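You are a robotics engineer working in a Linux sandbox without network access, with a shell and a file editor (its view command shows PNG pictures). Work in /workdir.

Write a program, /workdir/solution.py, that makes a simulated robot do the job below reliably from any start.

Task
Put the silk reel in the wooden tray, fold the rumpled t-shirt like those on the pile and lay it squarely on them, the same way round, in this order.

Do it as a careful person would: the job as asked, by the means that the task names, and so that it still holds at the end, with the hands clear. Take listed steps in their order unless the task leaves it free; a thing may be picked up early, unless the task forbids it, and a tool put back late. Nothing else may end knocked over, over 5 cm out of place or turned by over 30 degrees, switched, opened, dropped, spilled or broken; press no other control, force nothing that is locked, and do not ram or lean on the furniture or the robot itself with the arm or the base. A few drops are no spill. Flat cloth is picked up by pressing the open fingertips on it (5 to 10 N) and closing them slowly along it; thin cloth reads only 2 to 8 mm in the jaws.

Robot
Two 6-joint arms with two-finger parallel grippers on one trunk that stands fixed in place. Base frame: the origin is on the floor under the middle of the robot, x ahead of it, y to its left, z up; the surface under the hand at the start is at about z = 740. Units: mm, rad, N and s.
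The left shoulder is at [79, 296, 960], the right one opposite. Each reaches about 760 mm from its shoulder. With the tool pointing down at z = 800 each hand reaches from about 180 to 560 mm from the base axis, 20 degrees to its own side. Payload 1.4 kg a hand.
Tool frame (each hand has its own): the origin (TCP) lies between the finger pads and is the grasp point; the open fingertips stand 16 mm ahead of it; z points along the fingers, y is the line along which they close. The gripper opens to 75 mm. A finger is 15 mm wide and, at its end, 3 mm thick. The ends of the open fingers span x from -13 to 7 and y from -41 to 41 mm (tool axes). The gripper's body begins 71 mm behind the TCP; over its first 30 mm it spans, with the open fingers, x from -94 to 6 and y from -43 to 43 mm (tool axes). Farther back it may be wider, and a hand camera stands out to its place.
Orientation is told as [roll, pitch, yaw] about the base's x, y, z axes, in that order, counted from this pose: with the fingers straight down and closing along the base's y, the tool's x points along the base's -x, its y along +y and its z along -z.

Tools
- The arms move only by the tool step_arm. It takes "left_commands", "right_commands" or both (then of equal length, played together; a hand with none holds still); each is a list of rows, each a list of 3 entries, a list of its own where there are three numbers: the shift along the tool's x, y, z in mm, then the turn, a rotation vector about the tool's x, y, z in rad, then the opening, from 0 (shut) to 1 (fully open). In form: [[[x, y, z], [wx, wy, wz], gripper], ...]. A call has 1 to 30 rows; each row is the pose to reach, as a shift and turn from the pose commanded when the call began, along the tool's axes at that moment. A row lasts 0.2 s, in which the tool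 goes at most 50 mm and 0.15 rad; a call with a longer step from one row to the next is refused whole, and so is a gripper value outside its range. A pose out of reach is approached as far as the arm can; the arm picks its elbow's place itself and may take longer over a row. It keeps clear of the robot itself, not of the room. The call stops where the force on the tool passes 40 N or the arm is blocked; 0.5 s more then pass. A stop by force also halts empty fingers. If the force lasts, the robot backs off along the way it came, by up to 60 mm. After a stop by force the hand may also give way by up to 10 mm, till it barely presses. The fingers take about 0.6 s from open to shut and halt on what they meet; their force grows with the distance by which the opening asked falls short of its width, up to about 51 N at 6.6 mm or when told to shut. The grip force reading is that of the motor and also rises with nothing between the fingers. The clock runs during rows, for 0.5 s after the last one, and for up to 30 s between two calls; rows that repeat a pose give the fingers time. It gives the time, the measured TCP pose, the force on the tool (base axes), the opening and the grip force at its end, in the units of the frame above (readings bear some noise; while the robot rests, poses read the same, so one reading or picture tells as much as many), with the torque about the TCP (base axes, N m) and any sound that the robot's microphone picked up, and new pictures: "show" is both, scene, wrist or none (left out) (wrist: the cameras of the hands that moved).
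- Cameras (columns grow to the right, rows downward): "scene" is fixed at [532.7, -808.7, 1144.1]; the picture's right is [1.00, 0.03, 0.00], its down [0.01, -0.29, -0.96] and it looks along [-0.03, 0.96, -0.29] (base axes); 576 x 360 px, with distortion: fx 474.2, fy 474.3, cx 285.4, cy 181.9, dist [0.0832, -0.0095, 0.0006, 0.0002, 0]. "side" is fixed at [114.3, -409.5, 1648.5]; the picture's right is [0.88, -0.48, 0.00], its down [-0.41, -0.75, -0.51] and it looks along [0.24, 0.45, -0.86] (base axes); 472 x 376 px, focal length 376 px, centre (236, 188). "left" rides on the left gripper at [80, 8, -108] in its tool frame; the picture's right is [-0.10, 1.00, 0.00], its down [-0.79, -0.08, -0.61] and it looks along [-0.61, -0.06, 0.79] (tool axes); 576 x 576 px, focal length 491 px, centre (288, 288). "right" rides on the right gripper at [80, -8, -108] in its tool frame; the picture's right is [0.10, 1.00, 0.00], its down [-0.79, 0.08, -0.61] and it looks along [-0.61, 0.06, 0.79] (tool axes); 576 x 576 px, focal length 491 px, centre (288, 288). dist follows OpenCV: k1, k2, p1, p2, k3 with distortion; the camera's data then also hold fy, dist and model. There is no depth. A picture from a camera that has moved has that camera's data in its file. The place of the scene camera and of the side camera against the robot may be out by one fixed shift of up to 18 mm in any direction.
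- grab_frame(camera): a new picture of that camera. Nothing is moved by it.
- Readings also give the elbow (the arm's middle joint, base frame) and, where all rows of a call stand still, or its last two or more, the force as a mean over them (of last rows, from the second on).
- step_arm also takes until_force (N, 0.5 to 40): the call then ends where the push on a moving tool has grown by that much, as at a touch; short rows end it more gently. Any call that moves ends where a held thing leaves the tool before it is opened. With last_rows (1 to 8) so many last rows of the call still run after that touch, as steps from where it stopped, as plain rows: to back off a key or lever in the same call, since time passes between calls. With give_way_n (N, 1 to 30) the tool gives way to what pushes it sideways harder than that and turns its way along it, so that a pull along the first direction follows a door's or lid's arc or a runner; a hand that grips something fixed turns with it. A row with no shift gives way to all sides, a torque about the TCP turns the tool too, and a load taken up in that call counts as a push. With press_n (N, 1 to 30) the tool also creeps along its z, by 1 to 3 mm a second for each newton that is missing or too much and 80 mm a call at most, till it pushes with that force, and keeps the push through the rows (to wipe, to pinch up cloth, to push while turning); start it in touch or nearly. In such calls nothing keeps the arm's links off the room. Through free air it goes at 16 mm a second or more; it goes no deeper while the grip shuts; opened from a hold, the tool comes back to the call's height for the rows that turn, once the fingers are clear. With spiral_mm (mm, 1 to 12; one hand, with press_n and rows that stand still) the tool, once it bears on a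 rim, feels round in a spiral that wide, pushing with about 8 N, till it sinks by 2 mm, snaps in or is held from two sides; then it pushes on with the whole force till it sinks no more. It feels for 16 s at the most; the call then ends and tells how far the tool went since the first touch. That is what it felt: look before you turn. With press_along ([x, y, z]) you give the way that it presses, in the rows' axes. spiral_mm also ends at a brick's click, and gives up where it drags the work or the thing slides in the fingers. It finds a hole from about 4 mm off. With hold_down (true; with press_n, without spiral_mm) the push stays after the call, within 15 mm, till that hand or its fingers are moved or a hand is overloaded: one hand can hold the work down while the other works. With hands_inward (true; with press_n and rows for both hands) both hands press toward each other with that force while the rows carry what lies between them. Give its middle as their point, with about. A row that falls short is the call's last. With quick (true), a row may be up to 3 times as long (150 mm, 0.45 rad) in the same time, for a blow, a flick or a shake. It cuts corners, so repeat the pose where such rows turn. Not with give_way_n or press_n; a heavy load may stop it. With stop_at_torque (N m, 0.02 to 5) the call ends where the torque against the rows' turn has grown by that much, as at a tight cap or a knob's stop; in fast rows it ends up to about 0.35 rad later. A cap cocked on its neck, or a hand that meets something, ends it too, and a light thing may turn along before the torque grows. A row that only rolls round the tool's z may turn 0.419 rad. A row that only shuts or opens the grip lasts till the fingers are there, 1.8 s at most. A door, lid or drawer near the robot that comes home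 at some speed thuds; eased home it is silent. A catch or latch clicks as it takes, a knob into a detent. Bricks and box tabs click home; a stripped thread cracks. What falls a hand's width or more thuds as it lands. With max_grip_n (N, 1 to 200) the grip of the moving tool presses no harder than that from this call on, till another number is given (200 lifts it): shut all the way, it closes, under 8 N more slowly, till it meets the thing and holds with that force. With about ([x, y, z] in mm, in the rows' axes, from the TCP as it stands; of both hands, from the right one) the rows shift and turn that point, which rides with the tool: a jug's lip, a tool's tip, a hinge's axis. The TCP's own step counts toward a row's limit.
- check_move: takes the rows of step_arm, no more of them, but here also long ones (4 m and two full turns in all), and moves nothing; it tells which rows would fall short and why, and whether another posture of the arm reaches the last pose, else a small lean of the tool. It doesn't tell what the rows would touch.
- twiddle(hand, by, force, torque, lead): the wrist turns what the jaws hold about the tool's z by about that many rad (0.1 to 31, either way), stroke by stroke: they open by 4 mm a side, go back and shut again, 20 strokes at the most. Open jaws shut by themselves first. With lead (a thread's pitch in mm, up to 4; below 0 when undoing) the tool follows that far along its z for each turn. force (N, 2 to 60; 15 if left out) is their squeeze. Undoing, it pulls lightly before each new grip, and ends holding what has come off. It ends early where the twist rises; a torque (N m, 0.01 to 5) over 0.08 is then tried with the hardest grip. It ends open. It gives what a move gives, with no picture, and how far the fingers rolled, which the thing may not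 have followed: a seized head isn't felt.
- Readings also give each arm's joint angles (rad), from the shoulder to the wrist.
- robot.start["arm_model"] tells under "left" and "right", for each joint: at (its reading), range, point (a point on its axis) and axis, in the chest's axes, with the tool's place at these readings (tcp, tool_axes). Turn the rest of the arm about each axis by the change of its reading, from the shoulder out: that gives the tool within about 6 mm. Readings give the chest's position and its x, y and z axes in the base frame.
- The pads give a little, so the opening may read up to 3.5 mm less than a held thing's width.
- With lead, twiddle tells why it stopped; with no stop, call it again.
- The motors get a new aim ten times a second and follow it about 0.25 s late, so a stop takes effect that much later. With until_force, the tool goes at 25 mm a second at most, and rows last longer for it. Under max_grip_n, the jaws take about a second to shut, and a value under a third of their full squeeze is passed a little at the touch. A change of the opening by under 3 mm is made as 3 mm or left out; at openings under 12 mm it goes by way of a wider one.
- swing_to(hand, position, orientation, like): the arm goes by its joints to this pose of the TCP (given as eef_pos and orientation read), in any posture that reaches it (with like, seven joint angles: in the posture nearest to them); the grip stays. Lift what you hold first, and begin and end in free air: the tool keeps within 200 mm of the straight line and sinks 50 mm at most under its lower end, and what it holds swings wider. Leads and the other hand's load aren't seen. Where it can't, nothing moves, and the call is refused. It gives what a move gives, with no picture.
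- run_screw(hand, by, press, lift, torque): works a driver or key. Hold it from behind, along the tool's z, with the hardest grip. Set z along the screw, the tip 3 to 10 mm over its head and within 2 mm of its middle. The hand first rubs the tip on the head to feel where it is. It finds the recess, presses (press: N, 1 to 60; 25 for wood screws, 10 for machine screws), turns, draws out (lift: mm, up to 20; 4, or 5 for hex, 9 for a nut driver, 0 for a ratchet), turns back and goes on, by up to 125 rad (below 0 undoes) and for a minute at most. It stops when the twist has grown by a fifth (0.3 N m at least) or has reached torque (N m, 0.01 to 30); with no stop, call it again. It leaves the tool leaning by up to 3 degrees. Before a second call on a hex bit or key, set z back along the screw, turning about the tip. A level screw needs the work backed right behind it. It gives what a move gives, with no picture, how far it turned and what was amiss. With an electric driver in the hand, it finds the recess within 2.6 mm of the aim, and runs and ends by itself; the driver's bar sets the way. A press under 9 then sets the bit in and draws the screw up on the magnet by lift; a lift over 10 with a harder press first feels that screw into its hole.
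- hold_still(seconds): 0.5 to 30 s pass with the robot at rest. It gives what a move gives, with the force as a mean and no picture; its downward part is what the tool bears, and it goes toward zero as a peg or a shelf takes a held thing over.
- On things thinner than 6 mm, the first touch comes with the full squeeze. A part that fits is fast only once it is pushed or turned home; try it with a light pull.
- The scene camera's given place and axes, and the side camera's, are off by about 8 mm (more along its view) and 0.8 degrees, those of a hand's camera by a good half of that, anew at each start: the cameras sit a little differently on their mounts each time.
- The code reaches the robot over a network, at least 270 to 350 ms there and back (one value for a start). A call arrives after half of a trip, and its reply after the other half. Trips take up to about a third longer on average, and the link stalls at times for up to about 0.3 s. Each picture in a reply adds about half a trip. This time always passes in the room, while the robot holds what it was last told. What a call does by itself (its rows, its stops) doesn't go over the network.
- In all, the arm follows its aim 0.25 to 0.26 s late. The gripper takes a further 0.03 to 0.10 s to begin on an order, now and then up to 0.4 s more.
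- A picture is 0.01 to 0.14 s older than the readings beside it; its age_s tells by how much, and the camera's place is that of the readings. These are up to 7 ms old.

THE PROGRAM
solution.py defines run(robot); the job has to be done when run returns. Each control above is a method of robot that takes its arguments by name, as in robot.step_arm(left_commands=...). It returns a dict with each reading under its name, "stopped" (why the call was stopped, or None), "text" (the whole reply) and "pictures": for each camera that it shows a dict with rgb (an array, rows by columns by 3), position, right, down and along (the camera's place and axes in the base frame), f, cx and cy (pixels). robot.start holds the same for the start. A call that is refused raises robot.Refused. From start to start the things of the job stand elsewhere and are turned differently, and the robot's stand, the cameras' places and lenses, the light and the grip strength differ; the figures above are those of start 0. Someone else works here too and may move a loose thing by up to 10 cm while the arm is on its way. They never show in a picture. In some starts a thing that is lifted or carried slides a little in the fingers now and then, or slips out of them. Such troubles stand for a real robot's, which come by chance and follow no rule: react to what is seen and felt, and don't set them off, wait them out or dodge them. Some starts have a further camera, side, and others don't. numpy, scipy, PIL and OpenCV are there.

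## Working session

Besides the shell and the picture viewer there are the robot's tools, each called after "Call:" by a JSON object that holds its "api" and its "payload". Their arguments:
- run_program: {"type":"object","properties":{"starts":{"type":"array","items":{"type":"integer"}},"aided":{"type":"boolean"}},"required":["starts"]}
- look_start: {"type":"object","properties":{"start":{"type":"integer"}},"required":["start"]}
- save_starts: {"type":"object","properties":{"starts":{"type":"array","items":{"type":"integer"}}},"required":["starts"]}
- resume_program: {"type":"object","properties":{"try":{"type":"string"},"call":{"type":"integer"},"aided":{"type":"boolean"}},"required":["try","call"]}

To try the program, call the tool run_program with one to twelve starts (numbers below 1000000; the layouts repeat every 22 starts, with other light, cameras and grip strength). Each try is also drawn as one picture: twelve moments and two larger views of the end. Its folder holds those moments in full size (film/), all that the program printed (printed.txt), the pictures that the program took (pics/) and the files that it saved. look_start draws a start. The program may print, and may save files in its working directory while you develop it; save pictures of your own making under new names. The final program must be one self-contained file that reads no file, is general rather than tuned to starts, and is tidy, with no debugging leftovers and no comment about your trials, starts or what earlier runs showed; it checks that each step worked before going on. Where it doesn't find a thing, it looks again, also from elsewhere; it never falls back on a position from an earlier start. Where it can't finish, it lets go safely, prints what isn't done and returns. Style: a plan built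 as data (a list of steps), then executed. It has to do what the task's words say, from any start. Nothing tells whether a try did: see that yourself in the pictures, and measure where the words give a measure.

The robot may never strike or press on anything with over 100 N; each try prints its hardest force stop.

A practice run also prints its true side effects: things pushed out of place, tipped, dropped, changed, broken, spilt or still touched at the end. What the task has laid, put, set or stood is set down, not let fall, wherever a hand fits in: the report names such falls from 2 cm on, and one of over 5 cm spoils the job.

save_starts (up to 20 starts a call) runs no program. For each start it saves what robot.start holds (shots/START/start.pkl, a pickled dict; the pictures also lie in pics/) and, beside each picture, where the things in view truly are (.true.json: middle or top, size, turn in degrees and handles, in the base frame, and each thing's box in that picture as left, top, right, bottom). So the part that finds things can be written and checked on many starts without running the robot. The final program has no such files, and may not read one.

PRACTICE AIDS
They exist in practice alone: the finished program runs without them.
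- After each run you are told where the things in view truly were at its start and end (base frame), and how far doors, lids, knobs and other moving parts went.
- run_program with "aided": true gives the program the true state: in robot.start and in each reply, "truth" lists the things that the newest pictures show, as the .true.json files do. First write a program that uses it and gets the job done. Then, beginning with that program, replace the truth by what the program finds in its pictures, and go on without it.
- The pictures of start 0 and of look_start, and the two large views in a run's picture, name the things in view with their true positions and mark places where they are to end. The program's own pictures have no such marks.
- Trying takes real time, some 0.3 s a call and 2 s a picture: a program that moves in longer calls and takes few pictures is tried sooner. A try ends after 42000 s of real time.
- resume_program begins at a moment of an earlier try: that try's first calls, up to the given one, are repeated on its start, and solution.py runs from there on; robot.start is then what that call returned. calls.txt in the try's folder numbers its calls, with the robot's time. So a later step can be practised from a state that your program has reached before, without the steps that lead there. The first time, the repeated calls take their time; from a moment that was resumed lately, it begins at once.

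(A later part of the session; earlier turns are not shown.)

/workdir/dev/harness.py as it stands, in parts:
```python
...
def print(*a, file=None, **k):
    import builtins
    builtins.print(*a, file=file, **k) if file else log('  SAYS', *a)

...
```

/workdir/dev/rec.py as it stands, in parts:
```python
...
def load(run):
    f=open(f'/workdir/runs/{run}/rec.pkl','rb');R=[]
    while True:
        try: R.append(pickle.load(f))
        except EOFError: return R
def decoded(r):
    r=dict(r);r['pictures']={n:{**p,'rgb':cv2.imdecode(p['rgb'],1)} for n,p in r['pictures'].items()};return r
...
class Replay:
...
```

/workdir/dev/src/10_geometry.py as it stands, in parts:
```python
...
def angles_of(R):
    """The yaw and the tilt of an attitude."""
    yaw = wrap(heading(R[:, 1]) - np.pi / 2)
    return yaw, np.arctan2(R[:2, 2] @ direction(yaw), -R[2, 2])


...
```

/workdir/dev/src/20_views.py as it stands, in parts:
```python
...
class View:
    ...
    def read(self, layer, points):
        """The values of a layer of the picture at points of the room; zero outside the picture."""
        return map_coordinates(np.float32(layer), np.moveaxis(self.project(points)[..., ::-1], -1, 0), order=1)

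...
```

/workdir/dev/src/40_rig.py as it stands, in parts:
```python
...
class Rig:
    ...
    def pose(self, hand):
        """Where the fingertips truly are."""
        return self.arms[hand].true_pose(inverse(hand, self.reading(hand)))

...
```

Call:
{"api": "run_program", "payload": {"starts": [79,87,109,40,88,83,56,58,51,54], "aided": true}}

```text
start 79: the program ran to its end; ended at 356 s after 211 calls; force stops 1, the hardest at 40 N; side effects: none; picture: runs/086_start79/film.png
truly, at the start (base frame, mm): silk reel middle [580.0, -335.0, 761.0], turned -115.0 degrees; wooden tray top [361.0, 220.0, 744.0], turned -62.0 degrees; rumpled t-shirt middle [443.0, -45.0, 748.0], its own corners (two of the hem, then the upper outer ends) [[372.0, 107.0, 742.0], [244.0, -115.0, 742.0], [485.0, -285.0, 743.0], [501.0, 153.0, 741.0]], the middle of its top edge [618.0, -55.0, 742.0], 68% lying open; wooden tray middle [361.0, 220.0, 750.0], turned -62.0 degrees; folded yellow t-shirt middle [388.0, -467.0, 771.0], turned -89.0 degrees; folded yellow t-shirt middle [399.0, -474.0, 750.0], turned -91.0 degrees
truly, at the end (base frame, mm): silk reel middle [442.0, 24.0, 766.0], turned -67.0 degrees; wooden tray top [445.0, 23.0, 744.0], turned -77.0 degrees; rumpled t-shirt middle [531.0, -57.0, 756.0], its own corners (two of the hem, then the upper outer ends) [[581.0, 4.0, 749.0], [632.0, -38.0, 746.0], [515.0, -4.0, 776.0], [550.0, -49.0, 745.0]], the middle of its top edge [614.0, 24.0, 748.0], 30% lying open; folded yellow t-shirt middle [388.0, -467.0, 771.0], turned -89.0 degrees; folded yellow t-shirt middle [399.0, -474.0, 750.0], turned -91.0 degrees; shoulder piece middle [272.0, -755.0, 753.0], turned -77.0 degrees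; wooden tray middle [445.0, 23.0, 750.0], turned -77.0 degrees

start 87: the program ran to its end; ended at 358 s after 185 calls; force stops 0; side effects: none; picture: runs/086_start87/film.png
truly, at the start (base frame, mm): silk reel middle [589.0, -356.0, 761.0], turned 42.0 degrees; wooden tray top [424.0, 320.0, 744.0], turned -117.0 degrees; rumpled t-shirt middle [491.0, -80.0, 748.0], its own corners (two of the hem, then the upper outer ends) [[390.0, 54.0, 742.0], [310.0, -188.0, 742.0], [581.0, -306.0, 743.0], [508.0, 126.0, 741.0]], the middle of its top edge [665.0, -54.0, 742.0], 67% lying open; folded yellow t-shirt middle [388.0, -467.0, 771.0], turned -89.0 degrees; folded yellow t-shirt middle [399.0, -474.0, 750.0], turned -91.0 degrees; neck disc middle [369.0, -755.0, 744.0], turned -90.0 degrees; wooden tray middle [424.0, 320.0, 750.0], turned -117.0 degrees
truly, at the end (base frame, mm): silk reel middle [425.0, 318.0, 766.0], turned 120.0 degrees; wooden tray top [424.0, 320.0, 744.0], turned -117.0 degrees; rumpled t-shirt middle [358.0, -454.0, 797.0], its own corners (two of the hem, then the upper outer ends) [[436.0, -395.0, 786.0], [453.0, -494.0, 788.0], [384.0, -431.0, 811.0], [373.0, -451.0, 794.0]], the middle of its top edge [464.0, -460.0, 783.0], 25% lying open; folded yellow t-shirt middle [388.0, -467.0, 771.0], turned -89.0 degrees; wooden tray middle [424.0, 320.0, 750.0], turned -117.0 degrees; folded yellow t-shirt middle [399.0, -474.0, 750.0], turned -91.0 degrees

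start 109: the program ran to its end; ended at 344 s after 187 calls; force stops 0; side effects: none; picture: runs/086_start109/film.png
truly, at the start (base frame, mm): silk reel middle [589.0, -356.0, 761.0], turned 42.0 degrees; wooden tray top [424.0, 320.0, 744.0], turned -117.0 degrees; rumpled t-shirt middle [491.0, -80.0, 748.0], its own corners (two of the hem, then the upper outer ends) [[390.0, 54.0, 742.0], [310.0, -188.0, 742.0], [581.0, -306.0, 743.0], [508.0, 126.0, 741.0]], the middle of its top edge [665.0, -54.0, 742.0], 67% lying open; folded yellow t-shirt middle [388.0, -467.0, 771.0], turned -89.0 degrees; folded yellow t-shirt middle [399.0, -474.0, 750.0], turned -91.0 degrees; wooden tray middle [424.0, 320.0, 750.0], turned -117.0 degrees
truly, at the end (base frame, mm): silk reel middle [429.0, 320.0, 766.0], turned 131.0 degrees; wooden tray top [424.0, 320.0, 744.0], turned -117.0 degrees; rumpled t-shirt middle [365.0, -470.0, 797.0], its own corners (two of the hem, then the upper outer ends) [[450.0, -450.0, 785.0], [448.0, -502.0, 787.0], [391.0, -428.0, 806.0], [419.0, -488.0, 789.0]], the middle of its top edge [463.0, -463.0, 783.0], 26% lying open; folded yellow t-shirt middle [388.0, -467.0, 771.0], turned -89.0 degrees; wooden tray middle [424.0, 320.0, 750.0], turned -117.0 degrees; folded yellow t-shirt middle [399.0, -474.0, 750.0], turned -91.0 degrees

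start 40: the program ran to its end; ended at 366 s after 192 calls; force stops 0; side effects: none; picture: runs/086_start40/film.png
truly, at the start (base frame, mm): silk reel middle [581.0, -379.0, 761.0], turned -113.0 degrees; wooden tray top [355.0, 319.0, 744.0], turned -92.0 degrees; rumpled t-shirt middle [453.0, -29.0, 748.0], its own corners (two of the hem, then the upper outer ends) [[366.0, 115.0, 742.0], [262.0, -118.0, 742.0], [520.0, -263.0, 743.0], [490.0, 174.0, 741.0]], the middle of its top edge [628.0, -20.0, 742.0], 67% lying open; folded yellow t-shirt middle [388.0, -417.0, 771.0], turned -89.0 degrees; wooden tray middle [355.0, 319.0, 750.0], turned -92.0 degrees; folded yellow t-shirt middle [399.0, -424.0, 750.0], turned -91.0 degrees
truly, at the end (base frame, mm): silk reel middle [353.0, 317.0, 766.0], turned -31.0 degrees; wooden tray top [355.0, 319.0, 744.0], turned -92.0 degrees; rumpled t-shirt middle [376.0, -408.0, 794.0], its own corners (two of the hem, then the upper outer ends) [[457.0, -407.0, 792.0], [441.0, -470.0, 787.0], [413.0, -351.0, 802.0], [417.0, -382.0, 791.0]], the middle of its top edge [483.0, -391.0, 783.0], 29% lying open; wooden tray middle [355.0, 319.0, 750.0], turned -92.0 degrees; folded yellow t-shirt middle [389.0, -416.0, 771.0], turned -89.0 degrees; folded yellow t-shirt middle [399.0, -424.0, 750.0], turned -91.0 degrees

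start 88: the program ran to its end; ended at 331 s after 182 calls; force stops 0; side effects: none; picture: runs/086_start88/film.png
truly, at the start (base frame, mm): silk reel middle [666.0, -145.0, 761.0], turned -50.0 degrees; wooden tray top [285.0, 405.0, 744.0], turned -107.0 degrees; rumpled t-shirt middle [372.0, 119.0, 748.0], its own corners (two of the hem, then the upper outer ends) [[300.0, 270.0, 742.0], [173.0, 49.0, 742.0], [415.0, -121.0, 743.0], [429.0, 317.0, 741.0]], the middle of its top edge [547.0, 110.0, 742.0], 67% lying open; wooden tray middle [285.0, 405.0, 750.0], turned -107.0 degrees; folded yellow t-shirt middle [338.0, -267.0, 771.0], turned -89.0 degrees; folded yellow t-shirt middle [349.0, -274.0, 750.0], turned -91.0 degrees; neck disc middle [319.0, -555.0, 744.0], turned -90.0 degrees
truly, at the end (base frame, mm): silk reel middle [285.0, 413.0, 766.0], turned 59.0 degrees; wooden tray top [285.0, 405.0, 744.0], turned -107.0 degrees; rumpled t-shirt middle [321.0, -272.0, 796.0], its own corners (two of the hem, then the upper outer ends) [[411.0, -265.0, 788.0], [387.0, -307.0, 788.0], [356.0, -232.0, 807.0], [364.0, -294.0, 789.0]], the middle of its top edge [431.0, -274.0, 783.0], 27% lying open; wooden tray middle [285.0, 405.0, 750.0], turned -107.0 degrees; folded yellow t-shirt middle [338.0, -267.0, 771.0], turned -89.0 degrees; folded yellow t-shirt middle [349.0, -274.0, 750.0], turned -91.0 degrees

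start 83: the program ran to its end; ended at 330 s after 187 calls; force stops 0; side effects: none; picture: runs/086_start83/film.png
truly, at the start (base frame, mm): silk reel middle [583.0, -304.0, 761.0], turned -170.0 degrees; wooden tray top [341.0, 375.0, 744.0], turned -100.0 degrees; rumpled t-shirt middle [459.0, 52.0, 748.0], its own corners (two of the hem, then the upper outer ends) [[404.0, 210.0, 742.0], [254.0, 4.0, 742.0], [476.0, -191.0, 743.0], [538.0, 243.0, 741.0]], the middle of its top edge [632.0, 24.0, 742.0], 67% lying open; folded yellow t-shirt middle [388.0, -367.0, 771.0], turned -89.0 degrees; folded yellow t-shirt middle [399.0, -374.0, 750.0], turned -91.0 degrees; wooden tray middle [341.0, 375.0, 750.0], turned -100.0 degrees; shoulder piece middle [272.0, -655.0, 753.0], turned -77.0 degrees; neck disc middle [369.0, -655.0, 744.0], turned -90.0 degrees
truly, at the end (base frame, mm): silk reel middle [352.0, 379.0, 766.0], turned -87.0 degrees; wooden tray top [341.0, 375.0, 744.0], turned -100.0 degrees; rumpled t-shirt middle [368.0, -378.0, 799.0], its own corners (two of the hem, then the upper outer ends) [[459.0, -349.0, 794.0], [459.0, -398.0, 788.0], [388.0, -327.0, 809.0], [374.0, -372.0, 810.0]], the middle of its top edge [470.0, -346.0, 788.0], 23% lying open; wooden tray middle [341.0, 375.0, 750.0], turned -100.0 degrees; folded yellow t-shirt middle [388.0, -367.0, 771.0], turned -89.0 degrees; folded yellow t-shirt middle [399.0, -374.0, 750.0], turned -91.0 degrees

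start 56: the program ran to its end; ended at 135 s after 84 calls; force stops 0; side effects: none; picture: runs/086_start56/film.png
truly, at the start (base frame, mm): silk reel middle [583.0, -178.0, 761.0], turned -170.0 degrees; wooden tray top [360.0, 470.0, 744.0], turned -98.0 degrees; rumpled t-shirt middle [407.0, 83.0, 748.0], its own corners (two of the hem, then the upper outer ends) [[301.0, 213.0, 742.0], [230.0, -32.0, 742.0], [505.0, -140.0, 743.0], [416.0, 289.0, 741.0]], the middle of its top edge [579.0, 115.0, 742.0], 67% lying open; folded yellow t-shirt middle [338.0, -317.0, 771.0], turned -89.0 degrees; folded yellow t-shirt middle [349.0, -324.0, 750.0], turned -91.0 degrees; neck disc middle [319.0, -605.0, 744.0], turned -90.0 degrees; shoulder piece middle [222.0, -605.0, 753.0], turned -77.0 degrees; wooden tray middle [360.0, 470.0, 750.0], turned -98.0 degrees
truly, at the end (base frame, mm): silk reel middle [583.0, -178.0, 761.0], turned -170.0 degrees; wooden tray top [360.0, 470.0, 744.0], turned -98.0 degrees; rumpled t-shirt middle [407.0, 83.0, 748.0], its own corners (two of the hem, then the upper outer ends) [[301.0, 213.0, 742.0], [230.0, -32.0, 742.0], [505.0, -140.0, 743.0], [416.0, 289.0, 741.0]], the middle of its top edge [579.0, 115.0, 742.0], 67% lying open; folded yellow t-shirt middle [338.0, -317.0, 771.0], turned -89.0 degrees; folded yellow t-shirt middle [349.0, -324.0, 750.0], turned -91.0 degrees; neck disc middle [319.0, -605.0, 744.0], turned -90.0 degrees; shoulder piece middle [222.0, -605.0, 753.0], turned -77.0 degrees

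start 58: the program ran to its end; ended at 146 s after 84 calls; force stops 0; side effects: none; picture: runs/086_start58/film.png
truly, at the start (base frame, mm): silk reel middle [536.0, -225.0, 761.0], turned 151.0 degrees; wooden tray top [392.0, 457.0, 744.0], turned -97.0 degrees; rumpled t-shirt middle [446.0, 66.0, 748.0], its own corners (two of the hem, then the upper outer ends) [[367.0, 214.0, 742.0], [251.0, -13.0, 742.0], [501.0, -171.0, 743.0], [494.0, 267.0, 741.0]], the middle of its top edge [622.0, 66.0, 742.0], 67% lying open; folded yellow t-shirt middle [338.0, -317.0, 771.0], turned -89.0 degrees; folded yellow t-shirt middle [349.0, -324.0, 750.0], turned -91.0 degrees; neck disc middle [319.0, -605.0, 744.0], turned -90.0 degrees; wooden tray middle [392.0, 457.0, 750.0], turned -97.0 degrees
truly, at the end (base frame, mm): silk reel middle [536.0, -225.0, 761.0], turned 151.0 degrees; wooden tray top [392.0, 457.0, 744.0], turned -97.0 degrees; rumpled t-shirt middle [446.0, 66.0, 748.0], its own corners (two of the hem, then the upper outer ends) [[367.0, 214.0, 742.0], [251.0, -13.0, 742.0], [501.0, -171.0, 743.0], [494.0, 267.0, 741.0]], the middle of its top edge [622.0, 66.0, 742.0], 67% lying open; folded yellow t-shirt middle [338.0, -317.0, 771.0], turned -89.0 degrees; folded yellow t-shirt middle [349.0, -324.0, 750.0], turned -91.0 degrees

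start 51: the program ran to its end; ended at 146 s after 84 calls; force stops 0; side effects: none; picture: runs/086_start51/film.png
truly, at the start (base frame, mm): silk reel middle [533.0, -244.0, 761.0], turned 41.0 degrees; wooden tray top [265.0, 396.0, 744.0], turned -50.0 degrees; rumpled t-shirt middle [421.0, 152.0, 748.0], its own corners (two of the hem, then the upper outer ends) [[351.0, 304.0, 742.0], [222.0, 84.0, 742.0], [462.0, -89.0, 743.0], [480.0, 349.0, 741.0]], the middle of its top edge [596.0, 141.0, 742.0], 67% lying open; folded yellow t-shirt middle [338.0, -267.0, 771.0], turned -89.0 degrees; wooden tray middle [265.0, 396.0, 750.0], turned -50.0 degrees; folded yellow t-shirt middle [349.0, -274.0, 750.0], turned -91.0 degrees; neck disc middle [319.0, -555.0, 744.0], turned -90.0 degrees
truly, at the end (base frame, mm): silk reel middle [533.0, -244.0, 761.0], turned 41.0 degrees; wooden tray top [265.0, 396.0, 744.0], turned -50.0 degrees; rumpled t-shirt middle [421.0, 152.0, 748.0], its own corners (two of the hem, then the upper outer ends) [[351.0, 304.0, 742.0], [222.0, 84.0, 742.0], [462.0, -89.0, 743.0], [480.0, 349.0, 741.0]], the middle of its top edge [596.0, 141.0, 742.0], 67% lying open; folded yellow t-shirt middle [338.0, -267.0, 771.0], turned -89.0 degrees; folded yellow t-shirt middle [349.0, -274.0, 750.0], turned -91.0 degrees; neck disc middle [319.0, -555.0, 744.0], turned -90.0 degrees

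start 54: the program ran to its end; ended at 330 s after 169 calls; force stops 0; side effects: none; picture: runs/086_start54/film.png
truly, at the start (base frame, mm): silk reel middle [544.0, -71.0, 761.0], turned 5.0 degrees; wooden tray top [352.0, 465.0, 744.0], turned -67.0 degrees; rumpled t-shirt middle [404.0, 144.0, 748.0], its own corners (two of the hem, then the upper outer ends) [[305.0, 280.0, 742.0], [221.0, 39.0, 742.0], [490.0, -84.0, 743.0], [423.0, 349.0, 741.0]], the middle of its top edge [577.0, 167.0, 742.0], 67% lying open; folded yellow t-shirt middle [338.0, -267.0, 771.0], turned -89.0 degrees; folded yellow t-shirt middle [349.0, -274.0, 750.0], turned -91.0 degrees; neck disc middle [319.0, -555.0, 744.0], turned -90.0 degrees; shoulder piece middle [222.0, -555.0, 753.0], turned -77.0 degrees; wooden tray middle [352.0, 465.0, 750.0], turned -67.0 degrees; form slice middle [318.0, -672.0, 753.0], turned -95.0 degrees; form slice middle [418.0, -672.0, 753.0], turned -97.0 degrees
truly, at the end (base frame, mm): silk reel middle [359.0, 481.0, 766.0], turned 64.0 degrees; wooden tray top [352.0, 465.0, 744.0], turned -67.0 degrees; rumpled t-shirt middle [322.0, -267.0, 794.0], its own corners (two of the hem, then the upper outer ends) [[417.0, -215.0, 791.0], [373.0, -307.0, 787.0], [355.0, -227.0, 801.0], [331.0, -252.0, 787.0]], the middle of its top edge [433.0, -256.0, 783.0], 29% lying open; folded yellow t-shirt middle [338.0, -267.0, 771.0], turned -89.0 degrees; wooden tray middle [352.0, 465.0, 750.0], turned -67.0 degrees; folded yellow t-shirt middle [349.0, -274.0, 750.0], turned -91.0 degrees; shoulder piece middle [222.0, -555.0, 753.0], turned -77.0 degrees; neck disc middle [319.0, -555.0, 744.0], turned -90.0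 degrees
```

```bash
cd /workdir/runs; for s in 56 58 51; do echo == $s; grep -v '^#' 086_start$s/log.txt | cut -c1-330 | head -14; done; echo == 79; grep -v '^#' 086_start79/log.txt | cut -c1-230
```

```text
== 56

S t 0.0
  matches 740 room 642 674 True
R t 25.0
   tray [347,473] 173  true [360,470,750]
   silk reel [575,-171] 0  true [583,-178,761]
  carry left to [347,473] [-42,31,43]
  SAYS Could not put the silk reel in the tray: the reel is no longer where it was.
   tray [346,473] 173  true [360,470,750]
   silk reel [575,-171] 0  true [583,-178,761]
  carry left to [346,473] [-42,31,43]
  SAYS Could not put the silk reel in the tray: the reel is no longer where it was.
   tray [347,473] 173  true [360,470,750]
   silk reel [574,-171] 0  true [583,-178,761]
== 58

S t 0.0
  matches 750 room 644 676 True
R t 24.8
   tray [375,464] 173  true [392,457,750]
   silk reel [521,-222] 0  true [536,-225,761]
  carry left to [375,464] [-49,28,43]
  SAYS Could not put the silk reel in the tray: the reel is no longer where it was.
   tray [375,464] 174  true [392,457,750]
   silk reel [521,-223] 0  true [536,-225,761]
  carry left to [375,464] [-49,27,43]
  SAYS Could not put the silk reel in the tray: the reel is no longer where it was.
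   tray [375,464] 174  true [392,457,750]
   silk reel [521,-223] 0  true [536,-225,761]
== 51

S t 0.0
  matches 264 room 672 710 True
R t 25.2
   tray [273,394] 39  true [265,396,750]
   silk reel [530,-243] 0  true [533,-244,761]
  carry left to [273,394] [-49,92,43]
  SAYS Could not put the silk reel in the tray: the reel is no longer where it was.
   tray [273,393] 39  true [265,396,750]
   silk reel [530,-243] 0  true [533,-244,761]
  carry left to [273,393] [-49,92,43]
  SAYS Could not put the silk reel in the tray: the reel is no longer where it was.
   tray [273,393] 39  true [265,396,750]
   silk reel [530,-243] 0  true [533,-244,761]
== 79

S t 0.0
  matches 729 room 490 672 True
R t 24.7
   tray [351,219] 28  true [361,220,750]
   silk reel [566,-332] 0  true [580,-335,761]
  carry right to [351,219] [-4,61,34]
  hold r off[-2,0,-4] ang[-4,34,0] w30.6
  hold r off[-3,0,0] ang[61,35,0] w30.6
37 step_arm real 2 t 58.4 w 75.0 30.6 stopped in row 4 (right hand): the force on the tool passed its limit at 40 N (the readings are from after the stop); the commanded pose is now the measured one {'stopped in row 4 (right hand)
  SAYS Could not put the silk reel in the tray: stopped in row 4 (right hand): the force on the tool passed its limit at 40 N (the readings are from after the stop); the commanded pose is now the measured one.
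   tray [430,21] 13  true [445,23,750]
   silk reel [574,-332] 0  true [588,-334,761]
  carry right to [430,21] [-4,41,17]
  hold r off[-2,0,-5] ang[-4,17,0] w30.8
  hold r off[-3,1,-2] ang[41,17,0] w30.8
   silk reel [433,19] 0  true [442,24,766]
   tray [430,21] 12  true [445,23,750]
  seen 5 area 74 a -177..201 [-125,-45] [-175,19] [-297,-31] [-201,35] sides [313,162,308,332] top 69 TRUE [[-16,33],[-169,-110],[81,-300],[135,-2],[209,-66]]
A t 166.7
  place -135 [540,-10] hem to -20
  pinch l+0 r-4 l off[-5,1,-1] ang[-27,4,0] w4.9 r off[-3,1,-5] ang[-3,18,0] w4.8
  hold l off[-6,-4,-4] ang[-104,-9,21] w4.4 r off[7,2,-3] ang[-44,-12,21] w2.9
  down l off[-4,-3,-3] ang[-105,27,48] w2.6 r off[2,3,1] ang[-92,2,-1] w2.7
  seen 4 area 105 a -226..216 [-147,99] [-144,102] [-185,98] [-133,98] sides [250,304,332,416] top 55 TRUE [[-210,-139],[-229,61],[106,-49],[85,-212],[195,20]]
B t 219.4
  pinch l-2 r+8 l off[0,-3,-6] ang[47,11,0] w2.0 r off[2,-2,0] ang[44,6,-1] w2.0
  hold l off[1,1,0] ang[47,19,-17] w2.0 r off[1,1,1] ang[41,6,-2] w2.0
  seen 4 area 75 a -217..215 [-102,79] [-104,84] [-97,86] [-101,89] sides [181,395,188,414] top 44 TRUE [[-207,-36],[-228,38],[110,-57],[102,28],[195,10]]
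  fit 1 [-205,-12] miss 2.9
C t 259.1
  pinch l-2 r-2 l off[2,-3,-2] ang[-130,2,1] w4.2 r off[-6,3,-3] ang[46,2,2] w4.2
  hold l off[2,-2,0] ang[-131,2,12] w4.1 r off[-2,2,-1] ang[44,3,5] w4.1
  drift 10
  hold l off[7,-4,6] ang[-36,17,-19] w3.7 r off[-6,5,1] ang[-47,-17,32] w3.7
  seen 4 area 40 a -130..97 [-83,91] [-93,110] [-114,106] [-83,101] sides [178,184,187,205] top 48 TRUE [[-93,5],[-99,71],[-41,-36],[-34,21],[-130,14]]
  fit -3 [94,7] miss 5.8
D t 300.8
   pile [382,-463] 0  true [388,-467,771]
  SAYS Could not lay it on the pile: the edge of the shirt is not where it was.
  seen 4 area 40 a -130..97 [-83,89] [-92,110] [-116,105] [-83,99] sides [178,184,187,205] top 48 TRUE [[-93,5],[-99,71],[-41,-36],[-34,21],[-130,14]]
  fit -3 [94,6] miss 5.7
   pile [381,-464] 1  true [388,-467,771]
  SAYS Could not lay it on the pile: the edge of the shirt is not where it was.
  seen 4 area 40 a -130..97 [-83,89] [-92,110] [-114,105] [-83,99] sides [178,184,187,205] top 48 TRUE [[-93,5],[-99,71],[-41,-36],[-34,21],[-130,14]]
  fit -3 [94,6] miss 5.8
   pile [381,-464] 0  true [388,-467,771]
  SAYS Could not lay it on the pile: the edge of the shirt is not where it was.
  end sides [178,184,187,205] top 48 TRUE [[193,471],[244,429],[127,463],[162,418],[226,491]] box [[146,545],[16,415],[140,275],[279,426]] pile [0,0]
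  FAILED
```

View /workdir/runs/086_start79/film.png

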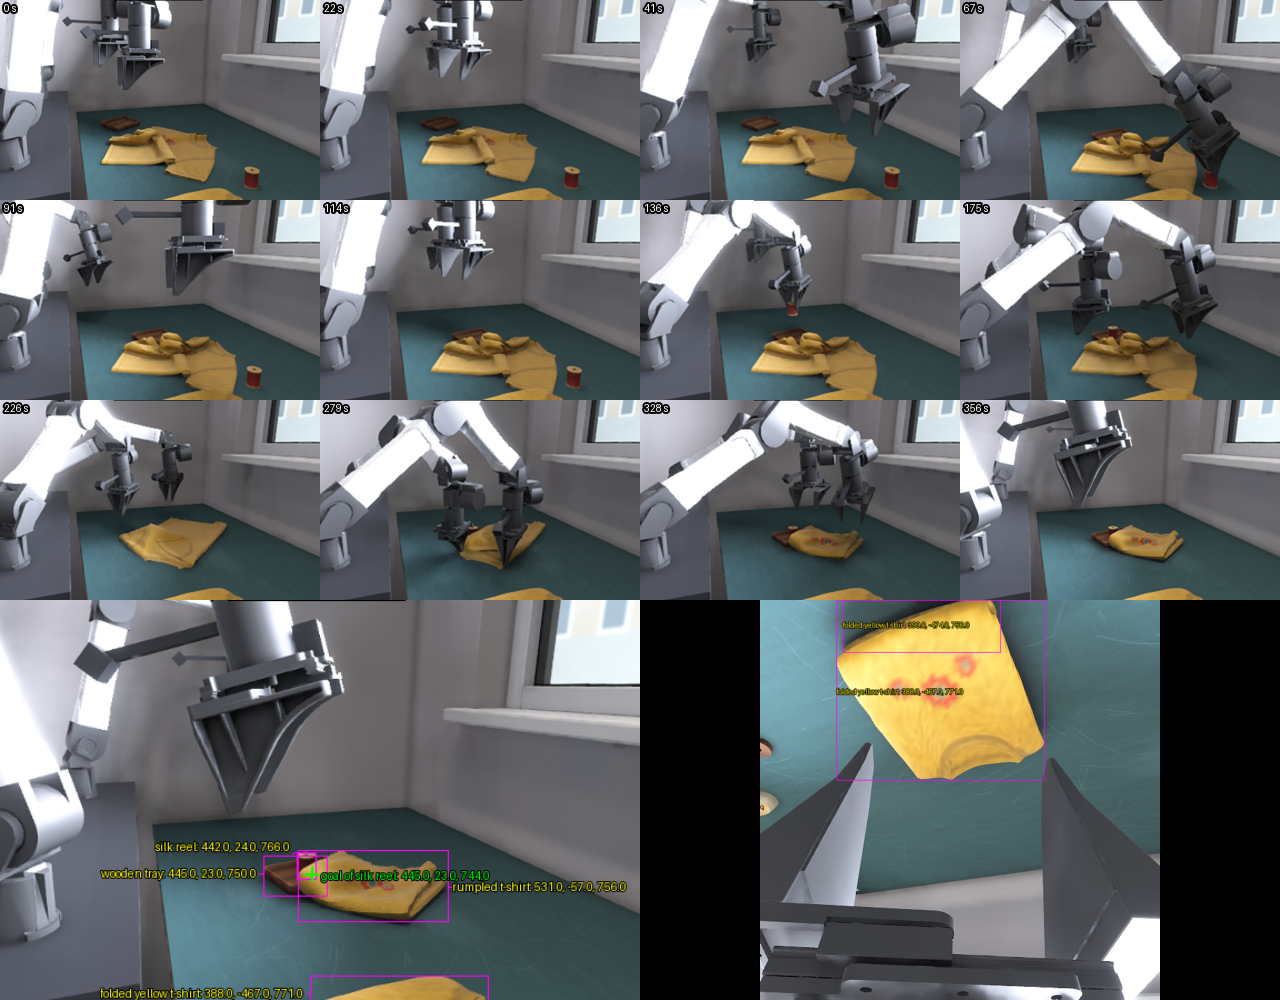

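```bash
cd /workdir/dev; cat > /tmp/st.py <<'E'
import os;os.chdir('/workdir/dev');exec(open('rec.py').read())
for run,calls in (('086_start79',range(26,44)),('085_start47',range(48,62))):
    R=Replay(run);h='right' if '79' in run else 'left'
    for c in calls:
        n,k,r=R.R[c]
        if 'left_eef_pos' in r:
            R.rig.reply=r;P=R.rig.pose(h);print(c,n,len(k.get(h+'_commands',[])),'tip',P.p.round(),np.degrees(angles_of(P.R)).round(),'F',r[h+'_force'],'M',r[h+'_moment'],'w',r[h+'_gripper_width'],r[h+'_gripper_force'],'elbow',r[h+'_elbow'],list(r['pictures']),[(t['name'][:6],t['centre']) for t in r.get('truth') or [] if t['name'].startswith(('silk',)) and 'centre' in t] if r['pictures'] else '')
ims=[]
for run,c,h in (('086_start79',28,'right'),('086_start79',35,'right'),('085_start47',55,'left'),('086_start56',28,'left'),('086_start58',28,'left'),('086_start51',28,'left')):
    r=decoded(load(run)[c][2]);ims.append(r['pictures'][h]['rgb'][...,::-1])
cv2.imwrite('t.png',np.vstack([np.hstack(ims[:3]),np.hstack(ims[3:])]))
E
python3 /tmp/st.py; cat src/60_find.py
```

```text
# ---------------------------------------------------------------- looking for things

# Viewpoints for either hand: distance from the shoulder, inward swing, height, tilt and turn (mm and degrees).
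SURVEY = [(230, -15, 195, -15, 0), (300, -12, 250, 0, 0), (330, 15, 200, 10, 85), (400, 10, 150, 0, 40),
          (400, 10, 150, 0, -40), (480, 20, 180, 15, 0), (320, 33, 245, 0, 0), (230, 35, 195, -15, 0)]
OUTSKIRTS = [(250, 0, 230, 10, 80), (420, -5, 220, 15, 60), (500, 0, 220, 20, 0), (380, 25, 260, 20, -30)]
PARKING = (300, -12, 250, 0, 0)

# Ways to watch a place: the fingertips' height, their least and greatest tilt, and the place's angle off their axis.
Look = namedtuple("Look", "height least most angle")
STEEPLY, ASLANT, PAST_A_LOAD = Look(210, -0.3, 0.2, 0.48), Look(150, 0.3, 0.4, 0.48), Look(230, -0.1, 0.4, 0.29)

REEL_RADIUS, REEL_LENGTH = 16.5, 42.0
TRAY_SIZE, TRAY_HEIGHT, TRAY_FLOOR = np.array([130.0, 110.0]), 20.0, 5.0
PILE_HEIGHT = 42.0
FOLDED = np.array([(-114, 0), (-114, 92), (88, 92), (114, 57), (102, 35), (102, -35), (114, -57), (88, -92),
                   (-114, -92), (-114, 0)], float)       # outline of a folded shirt, the collar ahead

Sight = namedtuple("Sight", "frame sure lying", defaults=(False,))


def viewpoint(hand, radius, inward, height, tilt, turn):
    swing = -SIDE[hand] * np.radians(inward)
    place = shoulder(hand)[:2] + radius * direction(swing)
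    return Goal(at_height(place, height), swing + SIDE[hand] * np.radians(turn), np.radians(tilt), LOOK)


def alone(hand, goal):
    """A station for one hand, with the other out of its way."""
    return {hand: goal, OTHER[hand]: viewpoint(OTHER[hand], *PARKING)}


def nearer_hand(place):
    return min(HANDS, key=lambda hand: reach(hand, place))


def watching(hand, place, level=0.0, turn=0.0, look=STEEPLY):
    """A goal from which the hand's camera has a place in the clear part of its picture."""
    h, yaw = look.height + 0.6 * level, azimuth(hand, place) + turn
    tilt = np.clip((reach(hand, place) - 520) / 460, look.least, look.most)
    camera, ray = np.array([(82, 0, -124), (-np.sin(look.angle), 0, np.cos(look.angle))]) @ attitude(yaw, tilt).T
    middle = camera - ray * (h - level + camera[2]) / ray[2]
    return Goal(at_height(place - middle[:2], h), yaw, tilt, LOOK)


def gaze(rig, viewpoints):
    return [view for v in viewpoints for view in rig.look({hand: viewpoint(hand, *v) for hand in HANDS}).values()]


def inspect(rig, hand, place, level=0.0, look=STEEPLY):
    """Views of a place from the two sides that suit the arm best."""
    turns = np.arange(-1.6, 1.7, 0.2)
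    stations = [alone(hand, watching(hand, place, level, turn, look)) for turn in turns]
    costs = postures(rig.arms, stations)[1] + 3 * turns ** 2
    first = np.argmin(costs[:-4] + costs[4:])
    return [rig.look(stations[index])[hand] for index in (first, first + 4)]


def locate(rig, name, find, last, level, look=STEEPLY, hand=None):
    """Looks closely where a thing was last seen. Follows it if it has moved, and searches the table if it is gone."""
    searches, place = [SURVEY, OUTSKIRTS, SURVEY], last and last.frame.origin
    for _ in range(8):
        if place is not None:
            sight = find(inspect(rig, hand or nearer_hand(place), place, level, look))
            if sight and sight.sure and norm(sight.frame.origin - place) < 50:
                return sight
        elif searches:
            sight = find(gaze(rig, searches.pop(0)))
        place = sight and sight.frame.origin
    raise Trouble(f"the {name} is not to be seen")


def find_tray(views):
    """The frame of the tray, along its longer side."""
    for outline in outlines(solid(TableMap(views, TRAY_HEIGHT).wood, 5), 3000):
        middle, sides, degrees = cv2.minAreaRect(np.float32(outline))
        if min(sides) > 55 and max(sides) < 175 and middle[0] > TABLE_FRONT:
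            frame = Frame(middle, np.radians(degrees + 90 * (sides[1] > sides[0])))
            return Sight(frame, np.all(abs(np.sort(sides)[::-1] - TRAY_SIZE) < 16))
    return None


def reel_surface():
    """Points on an upright reel about its middle, their normals, and which of them lie on the thread."""
    ring = np.array([[*direction(angle), 0] for angle in np.arange(16) * np.pi / 8])
    up = np.tile([0.0, 0.0, 1.0], (16, 1))
    bands = [(14.5 * ring + z * up, ring) for z in (-14, -5, 5, 13)]
    bands += [(radius * ring + end * REEL_LENGTH / 2 * up, end * up) for end in (-1, 1) for radius in (8, 14.5)]
    points, normals = map(np.vstack, zip(*bands))
    return points, normals, normals[:, 2] == 0


def reel_match(views, middles, axes):
    """For each of the middles, the share of the reel's visible surface that has the right colour in the views."""
    points, normals, thread = reel_surface()
    points, right, total = middles[:, None] + points @ axes.T, 0.0, 1e-6
    for view in views:
        weight = np.maximum(normals @ axes.T @ unit(view.camera.p - middles.mean(axis=0)) - 0.25, 0)
        weight = weight * view.read(view.clear(), points)
        red, table = (view.read(layer, points) for layer in (view.colours.red, view.colours.table))
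        right = right + np.sum(weight * np.where(thread, red, 1 - red - table), axis=1)
        total = total + weight.sum(axis=1)
    return right / (total + 1)


def find_reel(views):
    """The reel, standing or lying; a lying reel's frame runs along its axis."""
    best, sight = 0.55, None
    stances = [(False, 0.0)] + [(True, angle) for angle in np.arange(8) * np.pi / 8]
    patches = outlines(solid(TableMap(views, 12).red, 2), 80)
    for patch in [patch for patch in patches if area(patch) < 2500 and patch[:, 0].min() > TABLE_FRONT][:8]:
        for lying, angle in stances:
            axes, middle = turned(2, angle) @ turned(1, lying * np.pi / 2), patch.mean(axis=0)
            for step in (5.0, 1.0):
                places = middle + step * np.mgrid[-4:5, -4:5].reshape(2, -1).T
                match = reel_match(views, at_height(places, REEL_RADIUS if lying else REEL_LENGTH / 2), axes)
                middle = places[match > match.max() - 0.015].mean(axis=0)
            if match.max() > best:
                best, sight = match.max(), Sight(Frame(middle, angle), match.max() > 0.75, lying)
    return sight


def find_pile(views):
    """The frame of the pile's top shirt, toward its collar."""
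    for outline in outlines(solid(TableMap(views, PILE_HEIGHT - 8).cloth, 4), 15000):
        if area(outline) < 60000:
            middle, _, degrees = cv2.minAreaRect(np.float32(outline))
            frame, miss = fit_edge(FOLDED, outline, np.array([middle]), np.radians(degrees + np.arange(0, 360, 90)))
            return Sight(frame, miss < 6)
    return NoneTraceback (most recent call last):
  File "/tmp/st.py", line 1, in <module>
    import os;os.chdir('/workdir/dev');exec(open('rec.py').read())
                                       ~~~~^^^^^^^^^^^^^^^^^^^^^^^
  File "<string>", line 4, in <module>
ModuleNotFoundError: No module named 'mont'
```

View /workdir/dev/t.png

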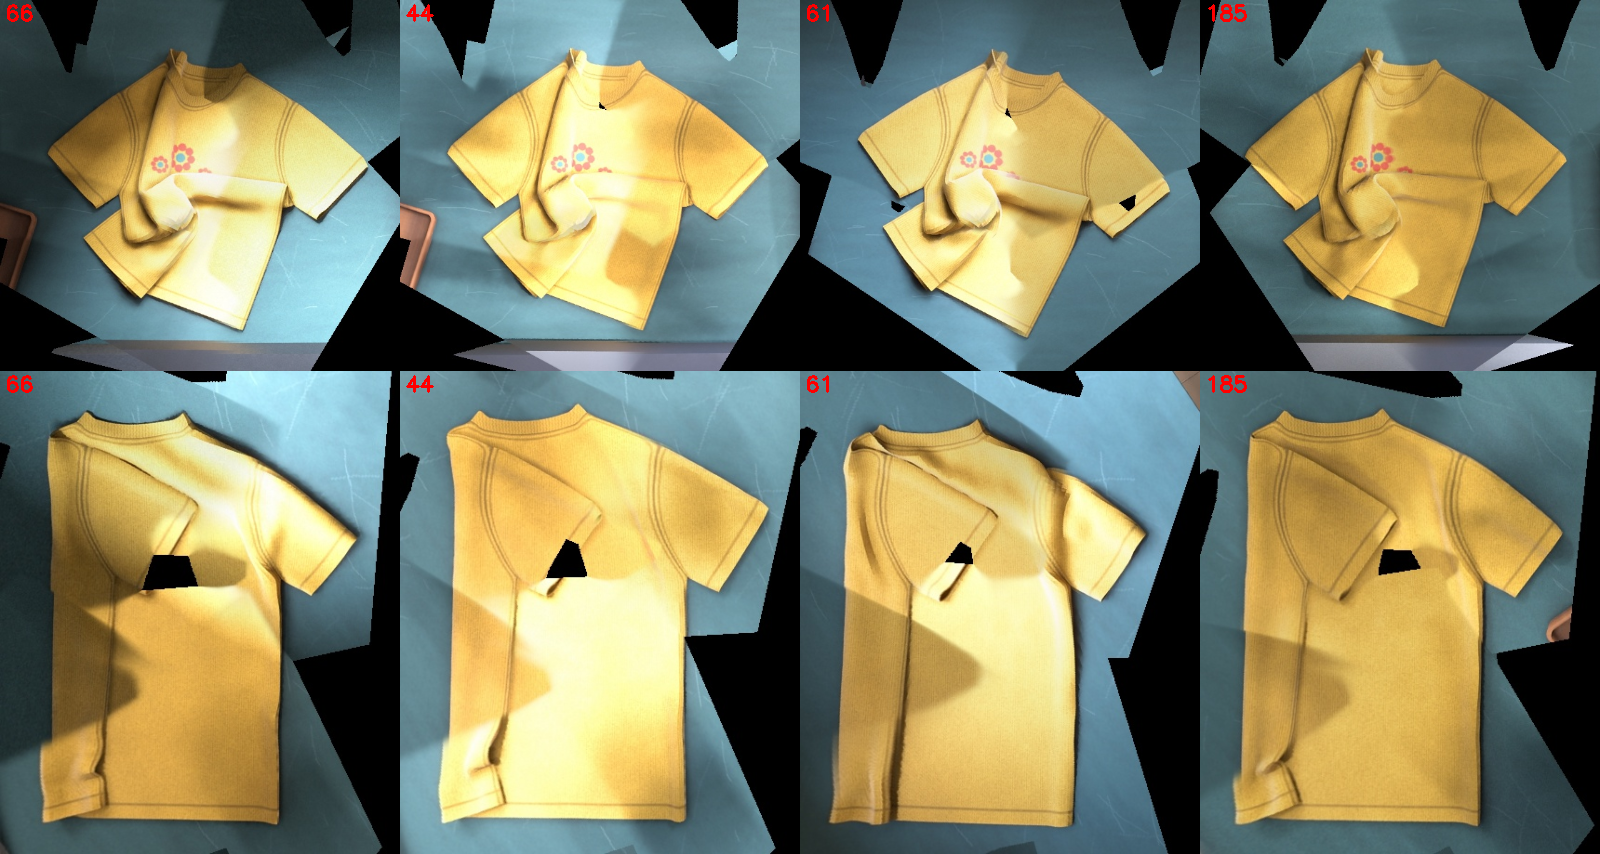

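```bash
cd /workdir/dev; PYTHONPATH=/workdir/dev python3 /tmp/st.py 2>&1 | cut -c1-250
```

```text
Traceback (most recent call last):
  File "/tmp/st.py", line 1, in <module>
    import os;os.chdir('/workdir/dev');exec(open('rec.py').read())
                                       ~~~~^^^^^^^^^^^^^^^^^^^^^^^
  File "<string>", line 2, in <module>
  File "<string>", line 6, in <module>
ModuleNotFoundError: No module named 'cv2'
```

View /workdir/dev/t.png

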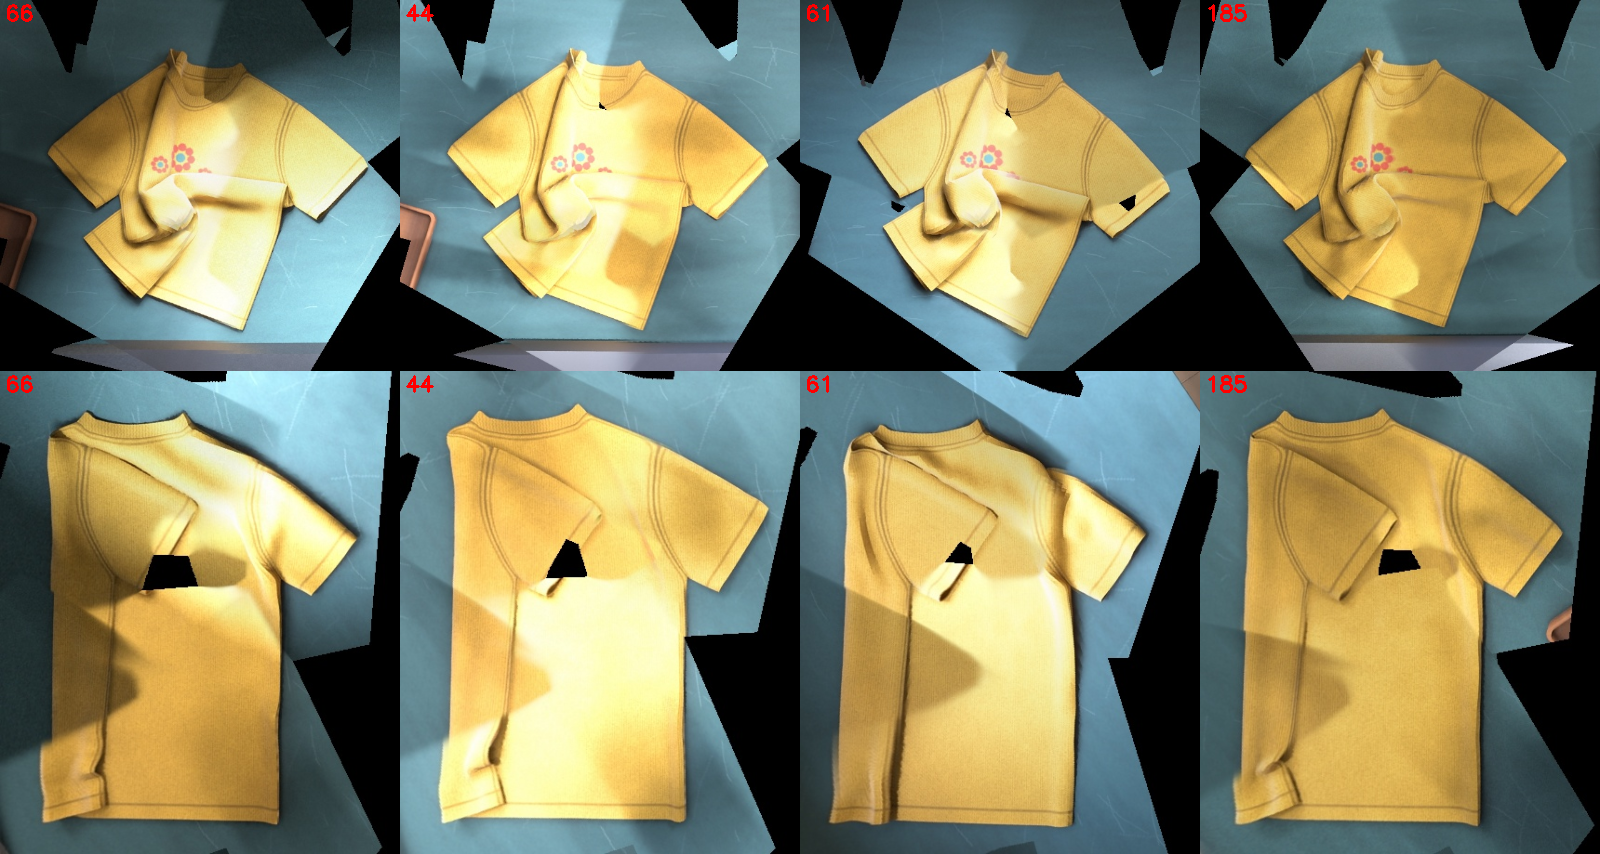

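```bash
cd /workdir/dev; cp /tmp/st.py st.py; python3 st.py 2>&1 | cut -c1-250
```

```text
26 step_arm 7 tip [ 454. -369.  899.] [19. 17.] F [1.0, 0.9, 0.5] M [-0.01, 0.02, -0.06] w 75.0 0.0 elbow [178.9, -323.1, 1204.1] ['right', 'left'] [('silk r', [580.0, -335.0, 761.0])]
28 step_arm 5 tip [ 508. -328.  851.] [-3. 32.] F [0.5, -0.3, 1.6] M [0.0, 0.09, 0.07] w 75.0 0.1 elbow [180.0, -308.1, 1204.0] ['right', 'left'] [('silk r', [580.0, -335.0, 761.0])]
30 step_arm 7 tip [ 572. -332.  750.] [-4. 34.] F [-3.1, 0.4, 1.4] M [0.04, 0.04, 0.01] w 75.0 0.0 elbow [265.9, -314.1, 1147.0] [] 
31 step_arm 3 tip [ 574. -333.  751.] [-4. 35.] F [-3.5, 0.2, 2.3] M [0.03, 0.04, 0.01] w 30.9 59.0 elbow [265.7, -313.1, 1147.0] [] 
33 step_arm 5 tip [ 572. -332.  847.] [-4. 34.] F [0.1, 0.0, -3.2] M [-0.01, -0.07, 0.03] w 30.6 56.1 elbow [227.8, -311.0, 1177.9] [] 
35 step_arm 15 tip [352. 226. 855.] [61. 35.] F [-2.9, -5.2, -0.5] M [-0.02, 0.02, -0.05] w 30.6 56.2 elbow [175.0, -94.0, 1112.0] ['right', 'left'] [('silk r', [360.0, 224.0, 844.0])]
37 step_arm 4 tip [352. 229. 778.] [61. 35.] F [2.2, 4.7, 2.1] M [-0.04, 0.06, 0.04] w 30.6 56.7 elbow [180.9, -82.0, 1090.2] [] 
38 swing_to 0 tip [352. 229. 777.] [61. 35.] F [-0.7, -1.5, -0.7] M [0.03, -0.03, 0.04] w 30.6 56.7 elbow [181.2, -81.1, 1090.0] [] 
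39 swing_to 0 tip [352. 229. 778.] [61. 35.] F [-0.4, -1.0, 0.6] M [0.02, 0.01, 0.0] w 30.6 56.7 elbow [181.0, -81.8, 1089.9] [] 
41 step_arm 28 tip [ 574. -332.  768.] [-3. 35.] F [-0.3, -0.2, 1.8] M [-0.01, 0.06, -0.07] w 30.4 56.6 elbow [258.9, -313.1, 1154.1] [] 
43 step_arm 2 tip [ 581. -333.  767.] [-3. 36.] F [-2.5, 0.6, 6.2] M [0.04, 0.22, -0.07] w 30.4 56.3 elbow [260.9, -312.9, 1152.2] [] 
48 step_arm 13 tip [ 366. -139.  847.] [-55.  34.] F [-1.6, 3.3, -1.0] M [0.01, 0.04, 0.04] w 75.0 0.1 elbow [168.1, 146.9, 1164.1] ['right', 'left'] [('silk r', [388.0, -193.0, 761.0])]
50 step_arm 7 tip [ 404. -198.  751.] [-55.  34.] F [-3.2, 5.8, 0.8] M [0.0, 0.06, 0.01] w 75.0 0.1 elbow [208.1, 88.1, 1074.0] [] 
51 step_arm 3 tip [ 404. -199.  751.] [-55.  34.] F [-3.3, 4.8, 1.6] M [0.0, 0.06, -0.01] w 30.9 56.5 elbow [208.1, 88.1, 1074.0] [] 
53 step_arm 5 tip [ 404. -197.  844.] [-55.  34.] F [-0.3, 1.2, -1.5] M [-0.04, -0.02, -0.01] w 30.9 57.2 elbow [199.9, 100.1, 1100.2] [] 
55 step_arm 20 tip [272. 364. 855.] [84. 34.] F [2.5, -2.4, 0.5] M [-0.04, 0.04, -0.06] w 30.9 56.6 elbow [38.0, 300.0, 1221.1] ['right', 'left'] [('silk r', [257.0, 349.0, 863.0])]
57 step_arm 4 tip [269. 365. 769.] [84. 34.] F [1.1, -0.3, 1.8] M [-0.04, 0.11, -0.03] w 30.9 57.0 elbow [113.1, 299.9, 1222.0] [] 
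59 step_arm 3 tip [269. 366. 757.] [84. 34.] F [-0.3, -1.3, 0.9] M [-0.01, -0.02, 0.04] w 30.9 57.1 elbow [128.0, 300.1, 1220.0] [] 
60 swing_to 0 tip [269. 366. 757.] [84. 34.] F [0.0, -0.4, 0.8] M [-0.01, 0.0, 0.04] w 30.9 56.7 elbow [128.0, 300.1, 1220.0] [] 
61 swing_to 0 tip [269. 366. 757.] [84. 34.] F [-0.3, 0.9, 0.4] M [0.02, -0.04, -0.01] w 30.9 57.3 elbow [128.0, 300.1, 1220.0] [] 
```

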